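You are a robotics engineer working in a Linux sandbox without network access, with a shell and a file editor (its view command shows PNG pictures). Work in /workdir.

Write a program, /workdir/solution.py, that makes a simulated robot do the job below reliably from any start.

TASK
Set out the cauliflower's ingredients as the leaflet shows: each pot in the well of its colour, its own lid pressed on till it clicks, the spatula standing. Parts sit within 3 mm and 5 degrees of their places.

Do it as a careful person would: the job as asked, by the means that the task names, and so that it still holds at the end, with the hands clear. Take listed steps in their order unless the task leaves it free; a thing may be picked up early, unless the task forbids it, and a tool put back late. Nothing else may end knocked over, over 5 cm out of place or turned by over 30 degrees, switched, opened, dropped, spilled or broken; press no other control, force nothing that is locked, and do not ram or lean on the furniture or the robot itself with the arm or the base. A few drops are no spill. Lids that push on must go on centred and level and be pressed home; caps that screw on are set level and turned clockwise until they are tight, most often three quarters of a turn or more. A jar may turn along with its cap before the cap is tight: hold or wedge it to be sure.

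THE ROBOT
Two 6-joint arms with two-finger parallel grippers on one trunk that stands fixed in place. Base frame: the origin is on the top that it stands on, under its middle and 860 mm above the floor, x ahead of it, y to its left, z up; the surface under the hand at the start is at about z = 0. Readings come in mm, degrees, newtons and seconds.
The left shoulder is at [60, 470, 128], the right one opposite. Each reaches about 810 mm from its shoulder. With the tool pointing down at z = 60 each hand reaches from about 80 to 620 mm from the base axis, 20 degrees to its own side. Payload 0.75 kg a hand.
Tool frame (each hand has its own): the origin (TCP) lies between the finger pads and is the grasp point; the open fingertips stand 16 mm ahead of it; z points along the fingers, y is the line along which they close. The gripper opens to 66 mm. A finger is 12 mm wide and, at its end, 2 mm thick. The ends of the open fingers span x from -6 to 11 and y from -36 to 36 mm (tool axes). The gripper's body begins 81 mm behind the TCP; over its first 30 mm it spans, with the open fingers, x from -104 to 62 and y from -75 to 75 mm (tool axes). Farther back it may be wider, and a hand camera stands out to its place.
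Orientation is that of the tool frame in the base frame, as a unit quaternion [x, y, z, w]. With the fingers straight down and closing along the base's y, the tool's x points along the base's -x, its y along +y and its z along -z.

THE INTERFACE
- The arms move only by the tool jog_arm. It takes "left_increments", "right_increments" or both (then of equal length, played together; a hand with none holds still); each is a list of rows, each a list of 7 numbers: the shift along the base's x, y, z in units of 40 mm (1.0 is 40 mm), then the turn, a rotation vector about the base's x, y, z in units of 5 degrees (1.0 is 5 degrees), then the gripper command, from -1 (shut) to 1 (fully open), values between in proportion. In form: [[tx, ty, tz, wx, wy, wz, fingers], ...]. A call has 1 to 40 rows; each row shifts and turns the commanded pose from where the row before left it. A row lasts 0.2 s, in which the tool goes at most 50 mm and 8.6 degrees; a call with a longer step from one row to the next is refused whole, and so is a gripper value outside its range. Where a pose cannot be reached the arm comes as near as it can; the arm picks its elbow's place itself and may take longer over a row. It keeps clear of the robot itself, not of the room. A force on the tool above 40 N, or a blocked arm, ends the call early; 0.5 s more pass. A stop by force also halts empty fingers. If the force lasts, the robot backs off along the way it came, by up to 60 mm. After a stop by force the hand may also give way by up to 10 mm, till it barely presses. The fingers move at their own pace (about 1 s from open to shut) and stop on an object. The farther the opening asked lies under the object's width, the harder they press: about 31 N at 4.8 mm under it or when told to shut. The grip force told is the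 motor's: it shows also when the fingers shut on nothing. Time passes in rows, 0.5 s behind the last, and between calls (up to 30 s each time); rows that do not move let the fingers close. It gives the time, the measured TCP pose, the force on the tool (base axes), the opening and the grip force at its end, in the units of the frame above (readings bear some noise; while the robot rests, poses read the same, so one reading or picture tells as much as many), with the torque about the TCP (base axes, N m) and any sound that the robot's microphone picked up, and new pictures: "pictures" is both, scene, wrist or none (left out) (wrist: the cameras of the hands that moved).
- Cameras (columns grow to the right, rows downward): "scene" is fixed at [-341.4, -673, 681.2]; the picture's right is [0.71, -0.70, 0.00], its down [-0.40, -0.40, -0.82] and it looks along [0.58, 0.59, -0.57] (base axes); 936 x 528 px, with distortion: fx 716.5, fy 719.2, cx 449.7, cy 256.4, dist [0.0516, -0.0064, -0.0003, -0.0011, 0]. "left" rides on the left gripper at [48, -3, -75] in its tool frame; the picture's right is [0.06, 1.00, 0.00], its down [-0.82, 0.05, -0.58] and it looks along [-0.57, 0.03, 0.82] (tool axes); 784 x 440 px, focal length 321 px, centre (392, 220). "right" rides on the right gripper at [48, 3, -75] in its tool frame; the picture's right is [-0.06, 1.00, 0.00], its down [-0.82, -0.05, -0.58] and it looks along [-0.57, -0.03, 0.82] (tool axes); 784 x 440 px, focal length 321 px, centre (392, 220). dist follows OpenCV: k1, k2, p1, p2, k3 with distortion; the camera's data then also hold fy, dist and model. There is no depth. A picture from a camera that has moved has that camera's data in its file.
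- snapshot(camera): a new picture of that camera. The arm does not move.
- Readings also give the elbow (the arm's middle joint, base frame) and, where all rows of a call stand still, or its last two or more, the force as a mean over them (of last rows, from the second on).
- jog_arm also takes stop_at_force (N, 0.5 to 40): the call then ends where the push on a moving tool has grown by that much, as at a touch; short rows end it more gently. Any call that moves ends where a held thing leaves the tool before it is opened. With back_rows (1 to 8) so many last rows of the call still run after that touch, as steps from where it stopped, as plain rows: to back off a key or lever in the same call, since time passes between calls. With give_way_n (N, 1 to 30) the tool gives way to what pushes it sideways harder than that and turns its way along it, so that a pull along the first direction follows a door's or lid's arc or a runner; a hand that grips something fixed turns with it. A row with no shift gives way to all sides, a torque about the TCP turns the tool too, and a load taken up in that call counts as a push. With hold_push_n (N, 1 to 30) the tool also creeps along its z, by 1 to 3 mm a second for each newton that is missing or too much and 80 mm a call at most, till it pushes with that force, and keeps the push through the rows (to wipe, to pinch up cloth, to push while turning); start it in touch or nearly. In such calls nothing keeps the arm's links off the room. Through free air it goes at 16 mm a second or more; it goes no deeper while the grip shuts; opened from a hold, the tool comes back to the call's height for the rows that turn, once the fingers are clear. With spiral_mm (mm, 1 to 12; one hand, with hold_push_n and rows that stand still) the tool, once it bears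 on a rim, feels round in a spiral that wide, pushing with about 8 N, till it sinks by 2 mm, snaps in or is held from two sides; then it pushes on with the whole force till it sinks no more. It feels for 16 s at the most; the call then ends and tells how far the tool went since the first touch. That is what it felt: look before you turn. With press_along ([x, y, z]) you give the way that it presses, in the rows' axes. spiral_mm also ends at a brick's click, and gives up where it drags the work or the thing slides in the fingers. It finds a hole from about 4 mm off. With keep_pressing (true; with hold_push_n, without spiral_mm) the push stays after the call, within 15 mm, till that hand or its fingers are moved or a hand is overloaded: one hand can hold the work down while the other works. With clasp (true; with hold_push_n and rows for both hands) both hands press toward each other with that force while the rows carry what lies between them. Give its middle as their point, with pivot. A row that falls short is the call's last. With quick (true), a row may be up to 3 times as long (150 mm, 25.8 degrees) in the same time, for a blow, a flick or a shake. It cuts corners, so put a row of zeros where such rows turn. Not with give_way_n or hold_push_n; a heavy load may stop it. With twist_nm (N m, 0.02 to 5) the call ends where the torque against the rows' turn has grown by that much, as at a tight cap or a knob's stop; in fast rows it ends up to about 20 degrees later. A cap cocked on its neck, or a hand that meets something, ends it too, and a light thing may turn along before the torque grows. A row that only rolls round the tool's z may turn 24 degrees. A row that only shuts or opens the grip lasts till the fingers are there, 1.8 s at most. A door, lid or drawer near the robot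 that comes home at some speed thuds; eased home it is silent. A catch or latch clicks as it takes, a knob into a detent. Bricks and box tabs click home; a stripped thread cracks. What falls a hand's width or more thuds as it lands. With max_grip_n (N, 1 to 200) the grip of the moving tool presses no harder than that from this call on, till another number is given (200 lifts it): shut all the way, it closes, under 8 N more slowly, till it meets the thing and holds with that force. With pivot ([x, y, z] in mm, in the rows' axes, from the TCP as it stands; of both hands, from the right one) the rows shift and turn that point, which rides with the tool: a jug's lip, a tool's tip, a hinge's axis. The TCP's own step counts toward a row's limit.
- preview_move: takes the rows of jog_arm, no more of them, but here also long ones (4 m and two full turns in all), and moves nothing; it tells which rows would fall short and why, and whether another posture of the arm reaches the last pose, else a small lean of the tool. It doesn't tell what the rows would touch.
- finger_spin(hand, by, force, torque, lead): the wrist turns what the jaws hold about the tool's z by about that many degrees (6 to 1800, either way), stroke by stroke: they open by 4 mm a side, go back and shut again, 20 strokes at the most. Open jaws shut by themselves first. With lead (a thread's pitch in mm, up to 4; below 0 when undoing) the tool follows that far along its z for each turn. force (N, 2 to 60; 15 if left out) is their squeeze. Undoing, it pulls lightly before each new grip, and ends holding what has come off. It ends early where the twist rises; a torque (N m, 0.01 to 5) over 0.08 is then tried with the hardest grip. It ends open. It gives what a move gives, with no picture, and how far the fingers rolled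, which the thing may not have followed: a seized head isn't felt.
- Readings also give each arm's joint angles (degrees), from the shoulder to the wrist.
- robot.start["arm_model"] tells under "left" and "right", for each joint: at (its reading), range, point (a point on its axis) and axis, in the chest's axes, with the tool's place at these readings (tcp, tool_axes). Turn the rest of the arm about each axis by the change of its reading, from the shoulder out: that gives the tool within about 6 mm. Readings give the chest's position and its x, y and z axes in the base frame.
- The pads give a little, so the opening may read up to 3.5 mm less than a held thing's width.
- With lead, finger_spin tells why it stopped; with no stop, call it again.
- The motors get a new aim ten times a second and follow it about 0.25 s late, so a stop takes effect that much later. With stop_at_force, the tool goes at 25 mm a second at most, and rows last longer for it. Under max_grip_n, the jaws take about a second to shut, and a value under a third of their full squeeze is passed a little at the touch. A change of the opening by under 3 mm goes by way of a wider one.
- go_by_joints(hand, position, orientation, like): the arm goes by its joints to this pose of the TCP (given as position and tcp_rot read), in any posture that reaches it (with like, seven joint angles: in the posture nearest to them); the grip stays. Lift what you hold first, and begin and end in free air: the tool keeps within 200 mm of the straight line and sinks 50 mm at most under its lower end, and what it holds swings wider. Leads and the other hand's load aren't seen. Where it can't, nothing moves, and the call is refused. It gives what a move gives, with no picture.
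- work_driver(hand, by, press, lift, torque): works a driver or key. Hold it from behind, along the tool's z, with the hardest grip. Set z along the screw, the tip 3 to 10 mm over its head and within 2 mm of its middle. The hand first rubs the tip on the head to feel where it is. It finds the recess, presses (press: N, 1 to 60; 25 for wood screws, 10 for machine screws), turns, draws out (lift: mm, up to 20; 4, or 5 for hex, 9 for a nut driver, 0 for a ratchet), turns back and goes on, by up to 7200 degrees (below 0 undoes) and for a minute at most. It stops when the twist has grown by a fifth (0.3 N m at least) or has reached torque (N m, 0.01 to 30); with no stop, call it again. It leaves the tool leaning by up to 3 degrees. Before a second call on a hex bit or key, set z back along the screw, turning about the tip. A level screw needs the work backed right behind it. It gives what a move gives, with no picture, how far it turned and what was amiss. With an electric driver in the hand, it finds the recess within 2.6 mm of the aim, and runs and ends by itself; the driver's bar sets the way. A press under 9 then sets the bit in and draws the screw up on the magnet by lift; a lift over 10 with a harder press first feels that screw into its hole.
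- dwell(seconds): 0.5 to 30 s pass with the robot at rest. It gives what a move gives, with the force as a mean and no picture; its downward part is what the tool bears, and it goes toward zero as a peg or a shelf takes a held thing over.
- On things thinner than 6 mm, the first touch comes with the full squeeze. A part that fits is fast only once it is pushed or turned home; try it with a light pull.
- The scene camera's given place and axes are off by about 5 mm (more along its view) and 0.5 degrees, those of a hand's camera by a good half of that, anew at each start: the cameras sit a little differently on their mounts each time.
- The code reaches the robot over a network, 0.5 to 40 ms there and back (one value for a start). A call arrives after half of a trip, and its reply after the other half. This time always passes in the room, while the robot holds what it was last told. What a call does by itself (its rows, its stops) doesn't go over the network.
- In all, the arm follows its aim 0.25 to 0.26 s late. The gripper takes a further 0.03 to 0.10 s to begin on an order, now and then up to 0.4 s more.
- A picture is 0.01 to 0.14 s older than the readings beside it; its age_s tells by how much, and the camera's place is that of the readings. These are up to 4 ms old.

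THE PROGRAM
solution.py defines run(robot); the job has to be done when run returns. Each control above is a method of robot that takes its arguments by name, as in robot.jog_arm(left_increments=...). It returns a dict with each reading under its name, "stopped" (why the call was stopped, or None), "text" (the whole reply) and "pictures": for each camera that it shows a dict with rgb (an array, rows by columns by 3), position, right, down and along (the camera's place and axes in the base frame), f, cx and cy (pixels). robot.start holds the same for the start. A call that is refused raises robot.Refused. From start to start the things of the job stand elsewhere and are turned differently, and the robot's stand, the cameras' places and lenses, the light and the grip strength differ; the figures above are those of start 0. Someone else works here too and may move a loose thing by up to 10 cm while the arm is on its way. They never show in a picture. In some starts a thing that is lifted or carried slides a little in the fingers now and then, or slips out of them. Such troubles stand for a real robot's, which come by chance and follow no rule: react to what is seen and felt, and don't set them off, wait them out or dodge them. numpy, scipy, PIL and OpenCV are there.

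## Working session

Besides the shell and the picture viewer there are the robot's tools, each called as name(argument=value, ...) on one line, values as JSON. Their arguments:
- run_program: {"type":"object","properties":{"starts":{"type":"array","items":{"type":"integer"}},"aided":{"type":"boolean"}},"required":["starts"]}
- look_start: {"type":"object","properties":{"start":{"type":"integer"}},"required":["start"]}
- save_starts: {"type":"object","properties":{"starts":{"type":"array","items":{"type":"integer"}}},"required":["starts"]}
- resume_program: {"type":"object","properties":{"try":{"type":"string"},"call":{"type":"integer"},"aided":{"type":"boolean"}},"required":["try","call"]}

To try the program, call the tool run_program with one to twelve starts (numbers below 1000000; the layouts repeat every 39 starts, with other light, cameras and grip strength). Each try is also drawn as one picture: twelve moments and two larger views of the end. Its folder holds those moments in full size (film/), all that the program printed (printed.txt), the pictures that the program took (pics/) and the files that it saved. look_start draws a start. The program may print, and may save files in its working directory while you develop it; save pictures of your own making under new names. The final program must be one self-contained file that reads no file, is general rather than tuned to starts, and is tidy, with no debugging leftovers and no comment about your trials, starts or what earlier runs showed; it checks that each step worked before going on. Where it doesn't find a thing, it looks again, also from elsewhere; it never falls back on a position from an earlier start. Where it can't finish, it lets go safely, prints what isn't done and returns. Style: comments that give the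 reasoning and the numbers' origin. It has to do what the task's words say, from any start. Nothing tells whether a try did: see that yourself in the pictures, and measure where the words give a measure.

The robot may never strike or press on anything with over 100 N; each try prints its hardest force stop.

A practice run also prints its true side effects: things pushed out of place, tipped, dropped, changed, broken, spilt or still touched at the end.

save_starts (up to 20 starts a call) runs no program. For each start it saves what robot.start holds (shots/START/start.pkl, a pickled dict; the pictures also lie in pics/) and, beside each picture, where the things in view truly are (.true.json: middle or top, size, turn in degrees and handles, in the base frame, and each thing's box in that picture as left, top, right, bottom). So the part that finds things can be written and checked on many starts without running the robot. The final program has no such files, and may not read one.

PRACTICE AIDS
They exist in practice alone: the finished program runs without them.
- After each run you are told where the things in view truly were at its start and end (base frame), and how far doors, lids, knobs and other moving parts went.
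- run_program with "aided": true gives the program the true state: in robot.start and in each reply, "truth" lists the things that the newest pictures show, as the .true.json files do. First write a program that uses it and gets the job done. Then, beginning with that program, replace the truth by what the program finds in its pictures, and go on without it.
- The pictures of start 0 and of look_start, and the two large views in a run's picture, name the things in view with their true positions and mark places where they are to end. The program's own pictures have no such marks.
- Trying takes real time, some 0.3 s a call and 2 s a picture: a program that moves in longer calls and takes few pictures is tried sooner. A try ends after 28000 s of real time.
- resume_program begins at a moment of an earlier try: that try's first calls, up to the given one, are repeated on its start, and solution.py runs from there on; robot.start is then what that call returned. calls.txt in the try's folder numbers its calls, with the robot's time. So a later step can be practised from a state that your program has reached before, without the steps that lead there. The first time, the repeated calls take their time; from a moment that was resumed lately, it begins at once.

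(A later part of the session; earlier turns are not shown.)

run_program(starts=[2,6,9,10], aided=true)

```text
start 2: the program ran to its end; ended at 811 s after 305 calls; force stops 6, the hardest at 52 N; side effects: pot parmesan is still touched; picture: runs/007_start2/film.png
truly, at the start (base frame, mm): orange parmesan pot middle [45.0, 214.0, 20.0], turned 128.0 degrees; yellow butter pot middle [58.0, 299.0, 20.0], turned 119.0 degrees; teal oil pot middle [347.0, 374.0, 32.0], turned 80.0 degrees; purple garlic pot middle [290.0, 233.0, 32.0], turned 10.0 degrees; blue salt pot middle [164.0, 237.0, 32.0], turned 62.0 degrees; red pepper pot middle [376.0, 276.0, 20.0], turned -160.0 degrees; green herbs pot middle [285.0, 309.0, 32.0], turned 134.0 degrees; pink mini spatula middle [305.0, -370.0, 75.0], turned -90.0 degrees; orange parmesan lid middle [229.0, -203.0, 20.0], turned -88.0 degrees; yellow butter lid middle [274.0, -314.0, 20.0], turned -113.0 degrees; teal oil lid middle [81.0, -283.0, 16.0], turned 10.0 degrees; purple garlic lid middle [78.0, -139.0, 13.0], turned -118.0 degrees; blue salt lid middle [385.0, -357.0, 8.0], turned -133.0 degrees; red pepper lid middle [161.0, -367.0, 20.0], turned -154.0 degrees; green herbs lid middle [312.0, -229.0, 20.0], turned -145.0 degrees; ingredient leaflet middle [510.0, 0.0, 133.0], turned -90.0 degrees
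truly, at the end (base frame, mm): orange parmesan pot middle [262.0, 108.0, 52.0], turned 152.0 degrees; yellow butter pot middle [260.0, 29.0, 52.0], turned 148.0 degrees; teal oil pot middle [259.0, -46.0, 52.0], turned 54.0 degrees; purple garlic pot middle [286.0, 229.0, 32.0], turned 9.0 degrees; blue salt pot middle [174.0, 74.0, 52.0], turned 53.0 degrees; red pepper pot middle [172.0, -5.0, 52.0], turned 140.0 degrees; green herbs pot middle [283.0, 305.0, 32.0], turned 133.0 degrees; pink mini spatula middle [284.0, -375.0, 75.0], turned -90.0 degrees; orange parmesan lid middle [262.0, 108.0, 74.0], turned -78.0 degrees; yellow butter lid middle [260.0, -317.0, 20.0], turned -115.0 degrees; teal oil lid middle [259.0, -46.0, 74.0], turned -129.0 degrees; purple garlic lid middle [69.0, -139.0, 14.0], turned -115.0 degrees; blue salt lid middle [175.0, 76.0, 77.0], turned -81.0 degrees; red pepper lid middle [172.0, -5.0, 74.0], turned -166.0 degrees; green herbs lid middle [300.0, -233.0, 20.0], turned -146.0 degrees; walnut prep block middle [212.0, -2.0, 30.0], turned -91.0 degrees
truly, parts that move: hot plate dial turns from 0 (shut) to -240 (open) degrees: -0 at the start, -0 to -0 on the way, -0 at the end; dial turns from 0 (shut) to 355 (open) degrees: 0 at the start, 0 to 0 on the way, 0 at the end
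ncrements": rows[first:first + 40]},
              ~~~~~~~~~~~~~~~~~~^^^^^^^^^^^^^^^^^^^^^^^^^^^^^^^^^^^^^^^^^^^^^^^^^^^^^^^
                                 **options))
                                 ^^^^^^^^^^
  File "solution.py", line 1539, in f
    r = getattr(s._r, n)(*a, **k); _STATE["calls"] += 1; _STATE["t"] = r.get("time", _STATE["t"])
           ~~~~~~~~~~~~^^
Refused: 1.0303030303030303 is not a number from -1 to 1

start 6: the program ran to its end; ended at 898 s after 339 calls; force stops 3, the hardest at 41 N; side effects: none; picture: runs/007_start6/film.png
truly, at the start (base frame, mm): orange parmesan pot middle [143.0, 282.0, 20.0], turned -39.0 degrees; yellow butter pot middle [447.0, 326.0, 32.0], turned -10.0 degrees; teal oil pot middle [334.0, 147.0, 32.0], turned 108.0 degrees; purple garlic pot middle [470.0, 36.0, 20.0], turned -146.0 degrees; blue salt pot middle [282.0, 333.0, 32.0], turned 150.0 degrees; red pepper pot middle [269.0, 235.0, 32.0], turned -156.0 degrees; green herbs pot middle [478.0, 105.0, 25.0], turned -90.0 degrees; pink mini spatula middle [405.0, -420.0, 75.0], turned -90.0 degrees; orange parmesan lid middle [179.0, -204.0, 16.0], turned -58.0 degrees; yellow butter lid middle [207.0, -426.0, 20.0], turned 5.0 degrees; teal oil lid middle [473.0, -448.0, 8.0], turned 46.0 degrees; purple garlic lid middle [165.0, -280.0, 8.0], turned -46.0 degrees; blue salt lid middle [401.0, -322.0, 20.0], turned 26.0 degrees; red pepper lid middle [469.0, -283.0, 8.0], turned -51.0 degrees; green herbs lid middle [278.0, -271.0, 20.0], turned 0.0 degrees; walnut prep block middle [320.0, -50.0, 30.0], turned -90.0 degrees
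truly, at the end (base frame, mm): orange parmesan pot middle [369.0, 60.0, 52.0], turned -16.0 degrees; yellow butter pot middle [371.0, -17.0, 59.0], turned -109.0 degrees; teal oil pot middle [368.0, -96.0, 52.0], turned 94.0 degrees; purple garlic pot middle [470.0, 36.0, 20.0], turned -146.0 degrees; blue salt pot middle [280.0, 25.0, 52.0], turned 145.0 degrees; red pepper pot middle [280.0, -55.0, 52.0], turned -175.0 degrees; green herbs pot middle [478.0, 105.0, 25.0], turned -90.0 degrees; pink mini spatula middle [405.0, -420.0, 75.0], turned -90.0 degrees; orange parmesan lid middle [178.0, -205.0, 16.0], turned -58.0 degrees; yellow butter lid middle [207.0, -426.0, 20.0], turned 5.0 degrees; teal oil lid middle [368.0, -96.0, 74.0], turned 69.0 degrees; purple garlic lid middle [165.0, -280.0, 8.0], turned -46.0 degrees; blue salt lid middle [279.0, 27.0, 78.0], turned 119.0 degrees; red pepper lid middle [280.0, -55.0, 74.0], turned 5.0 degrees; green herbs lid middle [278.0, -271.0, 20.0], turned 0.0 degrees; small mixing bowl middle [425.0, -585.0, 39.0], turned -90.0 degrees
truly, parts that move: hot plate dial turns from 0 (shut) to -240 (open) degrees: -0 at the start, -0 to -0 on the way, -0 at the end

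start 9: the program ran to its end; ended at 722 s after 293 calls; force stops 1, the hardest at 42 N; side effects: none; picture: runs/007_start9/film.png
truly, at the start (base frame, mm): orange parmesan pot middle [466.0, 282.0, 27.0], turned 104.0 degrees; yellow butter pot middle [292.0, 268.0, 32.0], turned -139.0 degrees; teal oil pot middle [221.0, 200.0, 32.0], turned 106.0 degrees; purple garlic pot middle [419.0, 348.0, 32.0], turned -4.0 degrees; blue salt pot middle [465.0, 70.0, 27.0], turned 78.0 degrees; red pepper pot middle [471.0, 192.0, 24.0], turned -87.0 degrees; green herbs pot middle [143.0, 214.0, 20.0], turned 51.0 degrees; pink mini spatula middle [405.0, -370.0, 75.0], turned -90.0 degrees; orange parmesan lid middle [458.0, -93.0, 17.0], turned -1.0 degrees; yellow butter lid middle [488.0, -336.0, 8.0], turned 57.0 degrees; teal oil lid middle [196.0, -391.0, 20.0], turned -115.0 degrees; purple garlic lid middle [155.0, -198.0, 8.0], turned 170.0 degrees; blue salt lid middle [461.0, -228.0, 15.0], turned 19.0 degrees; red pepper lid middle [315.0, -329.0, 20.0], turned -109.0 degrees; green herbs lid middle [464.0, -409.0, 11.0], turned 32.0 degrees; walnut prep block middle [320.0, 0.0, 30.0], turned -90.0 degrees
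truly, at the end (base frame, mm): orange parmesan pot middle [368.0, 112.0, 52.0], turned 57.0 degrees; yellow butter pot middle [368.0, 32.0, 52.0], turned -153.0 degrees; teal oil pot middle [367.0, -44.0, 52.0], turned 114.0 degrees; purple garlic pot middle [419.0, 348.0, 32.0], turned -4.0 degrees; blue salt pot middle [280.0, 74.0, 52.0], turned 65.0 degrees; red pepper pot middle [279.0, -4.0, 52.0], turned -118.0 degrees; green herbs pot middle [143.0, 214.0, 20.0], turned 51.0 degrees; pink mini spatula middle [400.0, -370.0, 75.0], turned -90.0 degrees; orange parmesan lid middle [129.0, 16.0, 8.0], turned 112.0 degrees; yellow butter lid middle [368.0, 32.0, 74.0], turned 94.0 degrees; teal oil lid middle [367.0, -44.0, 74.0], turned -77.0 degrees; purple garlic lid middle [155.0, -198.0, 8.0], turned 170.0 degrees; blue salt lid middle [280.0, 74.0, 74.0], turned 68.0 degrees; red pepper lid middle [280.0, -4.0, 74.0], turned -71.0 degrees; green herbs lid middle [465.0, -409.0, 11.0], turned 32.0 degrees; small mixing bowl middle [425.0, -535.0, 39.0], turned -90.0 degrees
truly, parts that move: dial turns from 0 (shut) to 355 (open) degrees: 0 at the start, 0 to 0 on the way, 0 at the end

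start 10: the program ran to its end; ended at 987 s after 369 calls; force stops 4, the hardest at 42 N; side effects: none; picture: runs/007_start10/film.png
truly, at the start (base frame, mm): orange parmesan pot middle [432.0, 344.0, 32.0], turned -90.0 degrees; yellow butter pot middle [284.0, 244.0, 32.0], turned -54.0 degrees; teal oil pot middle [413.0, 184.0, 32.0], turned -129.0 degrees; purple garlic pot middle [172.0, 300.0, 20.0], turned 138.0 degrees; blue salt pot middle [470.0, 264.0, 26.0], turned 120.0 degrees; red pepper pot middle [147.0, 156.0, 20.0], turned -62.0 degrees; green herbs pot middle [471.0, 94.0, 25.0], turned -56.0 degrees; pink mini spatula middle [405.0, -420.0, 75.0], turned -90.0 degrees; orange parmesan lid middle [235.0, -262.0, 20.0], turned -90.0 degrees; yellow butter lid middle [292.0, -366.0, 20.0], turned -88.0 degrees; teal oil lid middle [488.0, -337.0, 8.0], turned 116.0 degrees; purple garlic lid middle [461.0, -255.0, 14.0], turned 104.0 degrees; blue salt lid middle [202.0, -358.0, 20.0], turned 87.0 degrees; red pepper lid middle [354.0, -278.0, 20.0], turned -14.0 degrees; green herbs lid middle [156.0, -276.0, 8.0], turned 168.0 degrees; walnut prep block middle [320.0, -50.0, 30.0], turned -90.0 degrees
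truly, at the end (base frame, mm): orange parmesan pot middle [432.0, 344.0, 32.0], turned -90.0 degrees; yellow butter pot middle [367.0, 72.0, 52.0], turned -47.0 degrees; teal oil pot middle [358.0, -3.0, 52.0], turned -152.0 degrees; purple garlic pot middle [172.0, 300.0, 20.0], turned 138.0 degrees; blue salt pot middle [286.0, 127.0, 52.0], turned 53.0 degrees; red pepper pot middle [277.0, 47.0, 52.0], turned -79.0 degrees; green herbs pot middle [471.0, 91.0, 24.0], turned -58.0 degrees; pink mini spatula middle [405.0, -420.0, 75.0], turned -90.0 degrees; orange parmesan lid middle [235.0, -262.0, 20.0], turned -90.0 degrees; yellow butter lid middle [368.0, 72.0, 74.0], turned -28.0 degrees; teal oil lid middle [358.0, -3.0, 74.0], turned 152.0 degrees; purple garlic lid middle [461.0, -255.0, 14.0], turned 104.0 degrees; blue salt lid middle [279.0, 22.0, 71.0], turned 1.0 degrees; red pepper lid middle [130.0, 125.0, 8.0], turned -52.0 degrees; green herbs lid middle [156.0, -276.0, 8.0], turned 168.0 degrees; walnut prep block middle [316.0, 46.0, 30.0], turned -98.0 degrees
truly, parts that move: hot plate dial turns from 0 (shut) to -240 (open) degrees: -0 at the start, -0 to -0 on the way, -0 at the end; dial turns from 0 (shut) to 355 (open) degrees: 0 at the start, 0 to 0 on the way, 0 at the end
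```

```bash
cd /workdir && grep -v " found " runs/007_start9/notes.txt | cut -c1-190 | sed 's/; the commanded pose is now the measured one//' | head -150
```

```text
[8 27s] calibrated left 6 [ 0.25 -0.97 -1.86] [0.93 1. 1.08] [-0. -0.17 -0.04 -0.36 -1.73 -3.85 0.06 0.12]
[20 65s] calibrated right 6 [-0.17 1.12 2.78] [0.9 1.01 1.1 ] [-1.5 -0.39 -0.02 3.6 0.6 0.66 0.02 0.14]
[32 122s] locate teal pot 0.70 3 [-98.82 199.97 31.88] [-0. 0. 1.]
[32 122s] plan teal pot left 16.00 [-98.56 199.34 50.4 ] [ 0.11 -0.25 -0.96] [ 48.34 -44.59 68.52] [ 0.14 -0.24 -0.96] None
[33 125s] hover teal pot 0.69 [-0.03 -0.2 -0.23] [-0. 0. 1.]
[35 128s] at grasp [ 1.14 -0.43 -0.32 0.11 0.03 0.14] [ 0.8 -0.09 1.4 ]
[37 129s] at grasp [ 1.64 -0.9 2.24 -0.47 -0.28 0.15] [-0.91 1.59 0.2 ]
[38 131s] gripped 43.00 33.00 [ 1.24 -0.6 2.04]
[39 135s] hold 0.66 [-0.92 0.04 -3.17] [-15.1 0.08] moved [ 0.36 -0.87 0.13] 0.22 43.00
[40 137s] above [0. 0. 0.] foot [-3.82 -1.57 20.89] tilt [ 0.62 -0.28] F [ 0.41 -1.2 0.4 ] w 43.00
[41 138s] again foot [ 2.04 0.87 18.65] tilt [-0.1 -0.17] F [ 2.93 -4.38 -0.7 ] w 43.00
[42 140s] down foot [-0.16 0.55 1.58] tilt [0.03 0.3 ] F [-0.8 -0.41 9.5 ] w 43.00
[43 141s] hold 0.65 [-0.82 0.04 -3.32] [-15.21 -0.04] moved [ 0.1 0. -0.15] 0.17 43.00
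[43 141s] relaxed foot [-0.19 0.7 1.78] tilt [0.13 0.27] F [ 0.92 -2.89 -2.3 ] w 43.00
[45 144s] placed teal pot 0.80 [-0.28 0.69 1.66] [-0.13 0.05]
[46 148s] locate yellow pot 0.69 1 [-27.76 268.11 31.63] [0. 0. 1.]
[46 148s] plan yellow pot left 0.00 [-25.64 265.99 49.63] [-0. -0. -1.] [49.5 29.4 68. ] [-0. 0. -1.] None
[47 150s] hover yellow pot 0.61 [-0.08 -0.12 -0.13] [0. 0. 1.]
[49 153s] at grasp [ 0.78 0.33 0.21 -0.01 0.03 0.33] [1.2 0.41 0.5 ]
[50 154s] gripped 43.20 33.00 [0.67 0.51 0.6 ]
[51 158s] hold 0.65 [ 2.88 -0. -2.94] [0.05 0.06] moved [-0.01 -0.82 -0.33] 0.28 43.20
[52 160s] above [0. 0. 0.] foot [-2.23 -0.54 18.97] tilt [0.24 0.01] F [ 0.71 -1.09 -0.4 ] w 43.20
[53 161s] again foot [ 0.78 0.52 22.48] tilt [-0.23 -0.39] F [-1.21 1.39 -0.9 ] w 43.20
[54 163s] down foot [ 0.31 -0.26 1.5 ] tilt [-0.11 0.32] F [-1.3 -0.11 8.6 ] w 43.20
[55 164s] hold 0.59 [ 2.85 0.02 -2.99] [-0.05 0.29] moved [-0.03 0.02 -0.05] 0.26 43.20
[55 164s] relaxed foot [0.3 0.03 1.98] tilt [0.51 0.53] F [-0.5 -0. -1.6] w 43.20
[57 167s] placed yellow pot 0.52 [0.4 0.33 1.87] [-0.2 0.18]
[58 170s] locate red pot 0.60 1 [151.83 189.45 25.43] [ 0.42 -0.01 0.91]
[59 174s] locate red pot 0.57 1 [153.08 192.85 23.09] [-0.47 -0.02 -0.88]
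[60 180s] locate red pot 0.63 1 [150.91 190.36 20.59] [ 0.43 -0.03 0.9 ]
[61 185s] locate red pot 0.59 1 [151.98 191.88 23.85] [ 0.42 -0.02 0.91]
[62 188s] locate red pot 0 1 None
[64 198s] locate red pot 0.61 1 [151.74 191.45 24.3 ] [ 0.42 -0.02 0.91]
[64 198s] plan red pot left 34.00 [155.86 191.31 39.09] [ 0.15 -0.01 -0.99] [-12.35 120.97 83.14] [ 0.52 -0.21 -0.83] [-10. 120. 88.]
[65 201s] hover red pot 0.60 [-0.39 0.36 0.84] [ 0.42 -0.02 0.91]
[67 204s] at grasp [ 0.99 0.87 -0.16 0.08 0.1 0.03] [-0.29 -0.7 1.4 ]
[69 205s] at grasp [ 0.06 -1.66 1.27 -0.02 -0.13 -0.21] [-1.2 0.29 -0.8 ]
[70 207s] gripped 32.80 32.70 [ 0.16 -2.15 1.39]
[71 211s] hold 0.30 [-1.98 -0.88 -6.18] [-32.59 1.33] moved [ 3.29 1.25 -2.21] 1.49 32.80
[73 214s] put down [-0.34 1.28 -0.26] [-0.8 0.39 3.4 ]
[76 220s] locate red pot 0.85 1 [ -9.57 120.42 67.78] [-0. 0. 1.]
[76 220s] plan red pot left 0.00 [ -7.45 118.3 85.78] [ 0. -0. -1.] [-38.5 -6.6 68. ] [-0. 0. -1.] None
[77 222s] hover red pot 0.83 [-0.02 0.06 0.02] [-0. 0. 1.]
[79 225s] at grasp [ 0.31 -1.44 0.17 -0.13 0.1 -0.11] [ 1.11 -0.69 0.6 ]
[81 226s] at grasp [ 1.2 -0.36 1.6 0.03 -0.44 -0.34] [-1.91 1.29 0.3 ]
[82 228s] gripped 32.80 33.20 [0.41 0.75 0.77]
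[83 231s] hold 0.74 [ 2.86 -0.02 -2.61] [ 0.05 -0.11] moved [-0.38 -0.85 0.16] 0.14 32.80
[84 232s] above [ 0.58 -0.81 0. ] foot [-1.1 -0.81 21.92] tilt [ 0.09 -0.17] F [-0.39 -0.7 1. ] w 32.80
[85 233s] again foot [-0.33 -0.64 20.83] tilt [-0.01 -0.12] F [-0.31 1.3 -0.4 ] w 32.80
[86 236s] down foot [ 1.58 -0.15 1.15] tilt [-0.2 -0. ] F [-0.5 -0.5 11.4] w 32.80
[87 236s] hold 0.65 [ 2.95 -0.03 -2.83] [-0.33 0.02] moved [ 0.09 -0.01 -0.22] 0.40 32.80
[87 236s] relaxed foot [0.93 0.33 1.88] tilt [ 0.13 -0.26] F [-1.19 -1.81 -1.8 ] w 32.80
[89 240s] placed red pot 0.69 [1.03 0.16 1.46] [0.16 0.64]
[90 242s] locate blue pot 0.68 1 [145.22 69.71 26.02] [0.45 0. 0.89]
[91 246s] locate blue pot 0.66 2 [145.1 69.93 26.58] [0.45 0. 0.89]
[91 246s] plan blue pot left 34.00 [149.71 69.95 41.23] [ 0.12 0. -0.99] [ 47.45 210. 47.14] [ 0.56 0. -0.83] [ 50. 210. 52.]
[92 250s] hover blue pot 0.63 [ 0.27 -0. 0.15] [0.45 0. 0.89]
[94 252s] at grasp [ 0.47 -0.57 1.06 -0.26 0.03 0.16] [ 0.2 -0.1 0.9]
[96 254s] at grasp [ 0.97 -0.48 1.39 -0.36 -0.2 0.14] [-3.32 2.78 -0.1 ]
[97 256s] gripped 42.50 32.80 [0.07 0.21 1.17]
[98 260s] hold 0.38 [-4.38 -0.5 -4.08] [-32.02 -2.35] moved [ 0.65 -0.69 -0.31] 2.27 42.50
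[100 263s] put down [-0.54 0.94 0.06] [-1.39 -1.11 3.8 ]
[103 269s] locate blue pot 0.47 1 [ 62.4 204.54 23.46] [-0.38 0.12 0.92]
[104 272s] locate blue pot 0.71 1 [ 50.69 208.82 31.64] [0. 0. 1.]
[104 272s] plan blue pot left 0.00 [ 52.81 206.7 49.64] [-0. -0. -1.] [-38.5 72.4 68. ] [-0. 0. -1.] None
[105 277s] hover blue pot 0.68 [ 0.28 -0.09 0. ] [0. 0. 1.]
[107 279s] at grasp [ 1.58 0.29 1.39 0.12 0.09 -0.03] [ 0.8 -0.09 0.9 ]
[109 281s] at grasp [-0.32 2.19 -1.41 0.12 0.09 -0.03] [-3.21 0.98 0.1 ]
[110 282s] gripped 42.80 33.10 [-1.52 2.29 -1.8 ]
[111 286s] hold 0.73 [ 4.43 0.06 -0.7 ] [0.14 0.2 ] moved [-1.26 -0.46 -0.51] 0.21 42.80
[112 288s] above [1.96 0.41 0. ] foot [ 1.84 -1.14 20.96] tilt [ 0.11 -0.15] F [-0.69 -1.21 0.4 ] w 42.80
[113 288s] again foot [ 2.79 0.34 21.75] tilt [ 0.05 -0.26] F [ 1.72 -2.79 -0.8 ] w 42.80
[114 291s] down foot [-0.28 -0.87 1.29] tilt [-0.02 0.57] F [-0.19 -1.5 7. ] w 42.80
[115 292s] hold 0.70 [ 4.4 -0.49 -1.81] [-1.46 -2.52] moved [-0.04 -0.55 -1.11] 3.16 42.80
[115 292s] relaxed foot [-0.12 0.68 2.67] tilt [-1.52 -1.93] F [ 2.93 -4.58 -1.3 ] w 42.80
[117 295s] placed blue pot 0.68 [-0.28 0.35 1.33] [-0.71 1.08]
[118 298s] locate orange pot 0.70 3 [147.08 281.85 27.23] [0.34 0.01 0.94]
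[119 304s] locate orange pot 0.73 4 [147.14 281.96 27.46] [0.34 0. 0.94]
[119 304s] plan orange pot left 0.00 [156.03 282.04 43.39] [-0.34 -0. -0.94] [ 50.12 109.88 68. ] [-0. 0. -1.] None
[120 307s] hover orange pot 0.68 [ 0.09 -0.19 0.06] [0.34 0. 0.94]
[122 310s] at grasp [ 0.7 -0.48 -0.17 -0.05 0.14 -0.01] [0.8 0.41 1.4 ]
[123 311s] gripped 52.80 32.50 [ 0.9 -0.28 0.64]
[124 317s] hold 0.81 [ 2.49 0.01 -3.1 ] [-0.39 0.02] moved [ 0.13 0.3 -0.19] 0.37 52.80
[125 318s] above [2.58 1.54 0. ] foot [ 2.62 2.61 21.84] tilt [ 0.03 -0.13] F [ 0.11 -0.9 -0.1 ] w 52.80
[126 319s] again foot [ 2.06 3.23 19.82] tilt [ 0.27 -0.47] F [-1.01 1.69 -1. ] w 52.80
[127 322s] down foot [ 3.29 -0.04 14.56] tilt [-0.9 0.97] F [-3.22 3.28 21.2 ] w 52.80
[128 324s] wiggle 2 foot [ 1.27 0.46 -0.92] tilt [0.09 0.35] F [ 2.22 -1.98 9.1 ] w 52.50
[129 325s] hold 0.69 [ 3.04 -0.29 -5.82] [-0.38 -0.82] moved [ 0.54 -0.3 -2.71] 0.84 52.50
[129 325s] relaxed foot [0.43 0.6 2.1 ] tilt [-0.57 -0.08] F [ 2.41 -1.78 -2.3 ] w 52.50
[131 328s] placed orange pot 0.66 [0.32 0.5 1.31] [0.19 0.46]
[133 335s] locate teal lid 0.84 3 [-123.57 -390.88 19.6 ] [-0. -0. 1.]
[133 335s] plan teal lid right 0.00 [-120.34 -389.54 34.1 ] [ 0. 0. -1.] [ 49.75 -40.97 86.5 ] [-0. -0. -1.] None
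[134 337s] hover teal lid 0.86 [-0.1 -0.15 0.02] [-0. -0. 1.]
[136 340s] at grasp [-0.54 -0.32 -0.59 -0.48 0.05 0.03] [-0.6 0.1 0.8]
[137 341s] gripped 43.50 33.40 [-0.45 -0.23 -0.2 ]
[138 347s] hold 0.85 [4.34 0.25 6.08] [-0.54 0.55] moved [ 0.32 0.34 -0.61] 0.43 43.50
[139 349s] above [0. 0. 0.] foot [-0.86 -1.01 5.1 ] tilt [0.07 0.7 ] F [-0.31 1.2 -1.8 ] w 43.50
[140 350s] again foot [ 1.5 -0.42 11.56] tilt [-0.29 -0.32] F [ 0.69 0.81 -1.7 ] w 43.50
[141 352s] >> jog_arm ['heard: snap']
[141 352s] down foot [-0.07 -0.79 2.16] tilt [ 0.2 -0.02] F [1.09 0.91 8.1 ] w 43.50
[142 352s] push 8 foot [ 0.01 -0.78 1.96] tilt [ 0.21 -0.01] F [ 1.39 1.71 14.1 ] w 43.50
[143 353s] push 12 foot [ 0.04 -0.72 1.86] tilt [ 0.16 -0.17] F [ 1.68 2.21 19.8 ] w 43.50
[144 354s] push 16 foot [-0.04 -0.66 1.86] tilt [ 0.12 -0.32] F [ 0.87 3.41 25.3 ] w 43.50
[145 355s] push 20 foot [-0.16 -0.82 1.76] tilt [ 0.16 -0.17] F [ 0.69 0.91 25.6 ] w 43.50
[146 356s] push 24 foot [-0.6 -0.79 -1.3 ] tilt [ 0.32 -0.21] F [ 2.27 3.42 27.1 ] w 43.80
[147 357s] push 28 foot [ -1.81 -3.49 -11.67] tilt [1.08 0.76] F [ 2.66 4.92 27.3 ] w 42.50
[148 358s] push 32 foot [ -1.91 -3.59 -11.97] tilt [1.08 0.76] F [ 3.98 2.83 34.2 ] w 42.50
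[149 359s] hold 0.78 [ 2.47 0.46 -7.65] [0.09 0.31] moved [ -1.87 0.21 -13.73] 0.68 42.50
[149 359s] relaxed foot [-0.59 -1.19 4.38] tilt [ 1. -0.2] F [ 0.79 1.31 -1.4 ] w 42.50
[151 362s] placed teal lid 0.80 [-0.7 0.05 2.23] [0.41 1.04]
[152 366s] locate yellow lid 0.80 3 [ 168.45 -335.74 8.35] [-0. 0. 1.]
[152 366s] plan yellow lid right 16.00 [ 168.76 -335.61 23.39] [ 0.25 0.11 -0.96] [48.17 32.29 87.04] [ 0.14 0.24 -0.96] None
[153 369s] hover yellow lid 0.93 [-0.46 -0.25 0.78] [-0. -0. 1.]
[155 372s] at grasp [ 2. 0.49 1.34 0.05 -0.77 -0.02] [-2.29 -0.72 -0.1 ]
[157 373s] at grasp [-2.06 -0.15 0.07 -0.15 0.36 0.01] [-0.1 -0.6 -0.2]
[158 375s] gripped 43.00 32.50 [-1.95 -0.21 -0.01]
[159 381s] hold 0.81 [4.38 0.24 5.39] [-16.3 -0.28] moved [ 0.27 -0.32 -0.73] 0.15 43.00
[160 383s] above [-0. -0. 0.] foot [-0.01 -1.47 8.4 ] tilt [0.02 0.46] F [-0.11 0.8 0.6 ] w 43.00
[161 384s] again foot [-0.94 0.05 8.6 ] tilt [ 0.25 -0.03] F [-0.6 0.4 0.6] w 43.00
[162 385s] >> jog_arm ['heard: snap']
[162 385s] down foot [0.04 0.48 2.39] tilt [ 0.1 -0.24] F [-0.9 -0.61 8.3 ] w 43.00
[163 386s] push 8 foot [-0.06 0.38 2.29] tilt [ 0.1 -0.24] F [-1.49 -1.81 13.7 ] w 43.00
[164 387s] push 12 foot [-0. 0.43 2.19] tilt [ 0.03 -0.39] F [-0.79 -1.01 20.1 ] w 43.00
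[165 388s] push 16 foot [-0.02 0.33 2.19] tilt [ 0.06 -0.39] F [-0.31 1.5 22.8 ] w 43.00
[166 389s] push 20 foot [-0.02 0.23 2.09] tilt [ 0.06 -0.39] F [-0.91 0.79 27.4 ] w 43.00
[167 390s] push 24 foot [-0.33 -0.19 0.51] tilt [ 0.13 -0.33] F [ 1.17 4.11 28.3 ] w 43.00
[168 391s] push 28 foot [-0.9 -0.97 -3.8 ] tilt [0.27 0.15] F [ 1.67 4.61 32.4 ] w 43.20
[169 392s] push 32 foot [ -1.52 -2.18 -10.15] tilt [0.62 0.47] F [ 0.99 1.71 35.9 ] w 42.20
[170 393s] hold 0.14 [1.77 0.28 1.34] [-11.23 1.34] moved [-2.61 0.04 -4.05] 5.47 42.50
[170 393s] relaxed foot [-1.18 -1.76 -7.76] tilt [0.64 0.24] F [-0.09 -0.9 -2.4 ] w 42.50
[172 396s] placed yellow lid 0.80 [0.23 0.11 2.32] [-0.01 0.57]
[173 401s] locate red lid 0.75 4 [ -4.88 -328.91 19.68] [-0. -0. 1.]
[173 401s] plan red lid right 0.00 [ -1.64 -327.57 34.18] [ 0. 0. -1.] [-38.25 -0.97 86.5 ] [-0. -0. -1.] None
[174 403s] hover red lid 0.86 [ 0.36 -0.2 -0.1 ] [-0. -0. 1.]
[176 406s] at grasp [ 1.66 1.3 0.58 -0.15 0.28 0.08] [0.7 0.21 1.6 ]
[178 408s] at grasp [-2.14 -0.71 -0.95 -0.15 0.15 0.05] [-1.79 -0.91 -0.2 ]
[179 409s] gripped 33.20 33.00 [-2.24 -0.91 -1.05]
[180 415s] hold 0.82 [6.13 0.23 6.2 ] [-1.38 0.14] moved [ 0.19 0.23 -1.33] 1.18 33.20
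[181 416s] above [-0.88 -0.47 0. ] foot [ 1.44 -2.01 8.96] tilt [0.18 0.16] F [-0.11 1.2 0.2 ] w 33.20
[182 418s] again foot [ 0.02 -0.83 8.83] tilt [0.07 0.1 ] F [0.69 1.61 0.4 ] w 33.20
[183 419s] >> jog_arm ['heard: snap']
[183 419s] down foot [-1.99 0.26 1.98] tilt [-0.13 -0.25] F [ 1.01 -0.79 9.5 ] w 33.20
[184 420s] push 8 foot [-2.04 0.28 1.95] tilt [-0.22 -0.56] F [ 1.68 2.21 15.6 ] w 33.20
[185 421s] push 12 foot [-2.13 0.28 1.85] tilt [-0.21 -0.57] F [ 0.61 -0.8 19.5 ] w 33.20
[186 422s] push 16 foot [-1.83 0.28 1.05] tilt [-0.22 -0.57] F [ 2.09 1.42 25.1 ] w 33.50
[187 423s] push 20 foot [-2.05 0.02 0.76] tilt [-0.17 -0.41] F [ 2.08 2.02 29.9 ] w 33.50
[188 424s] push 24 foot [-2.16 -0.18 0.76] tilt [-0.17 -0.41] F [ 2.09 0.92 33.5 ] w 33.50
[189 425s] push 28 foot [-2.29 -0.34 0.67] tilt [-0.13 -0.25] F [ 2.28 2.12 38.2 ] w 33.50
[190 426s] >> jog_arm ['heard: pop', 'stops so far: 1, the hardest at 42 N', 'stopped in row 2 (right hand): the force on the tool passed its limit at 42 N (the readings are from after the s
[190 426s] TROUBLE the move was stopped: stopped in row 2 (right hand): the force on the tool passed its limit at 42 N (the readings are from after the stop); the commanded pose is now the m
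```

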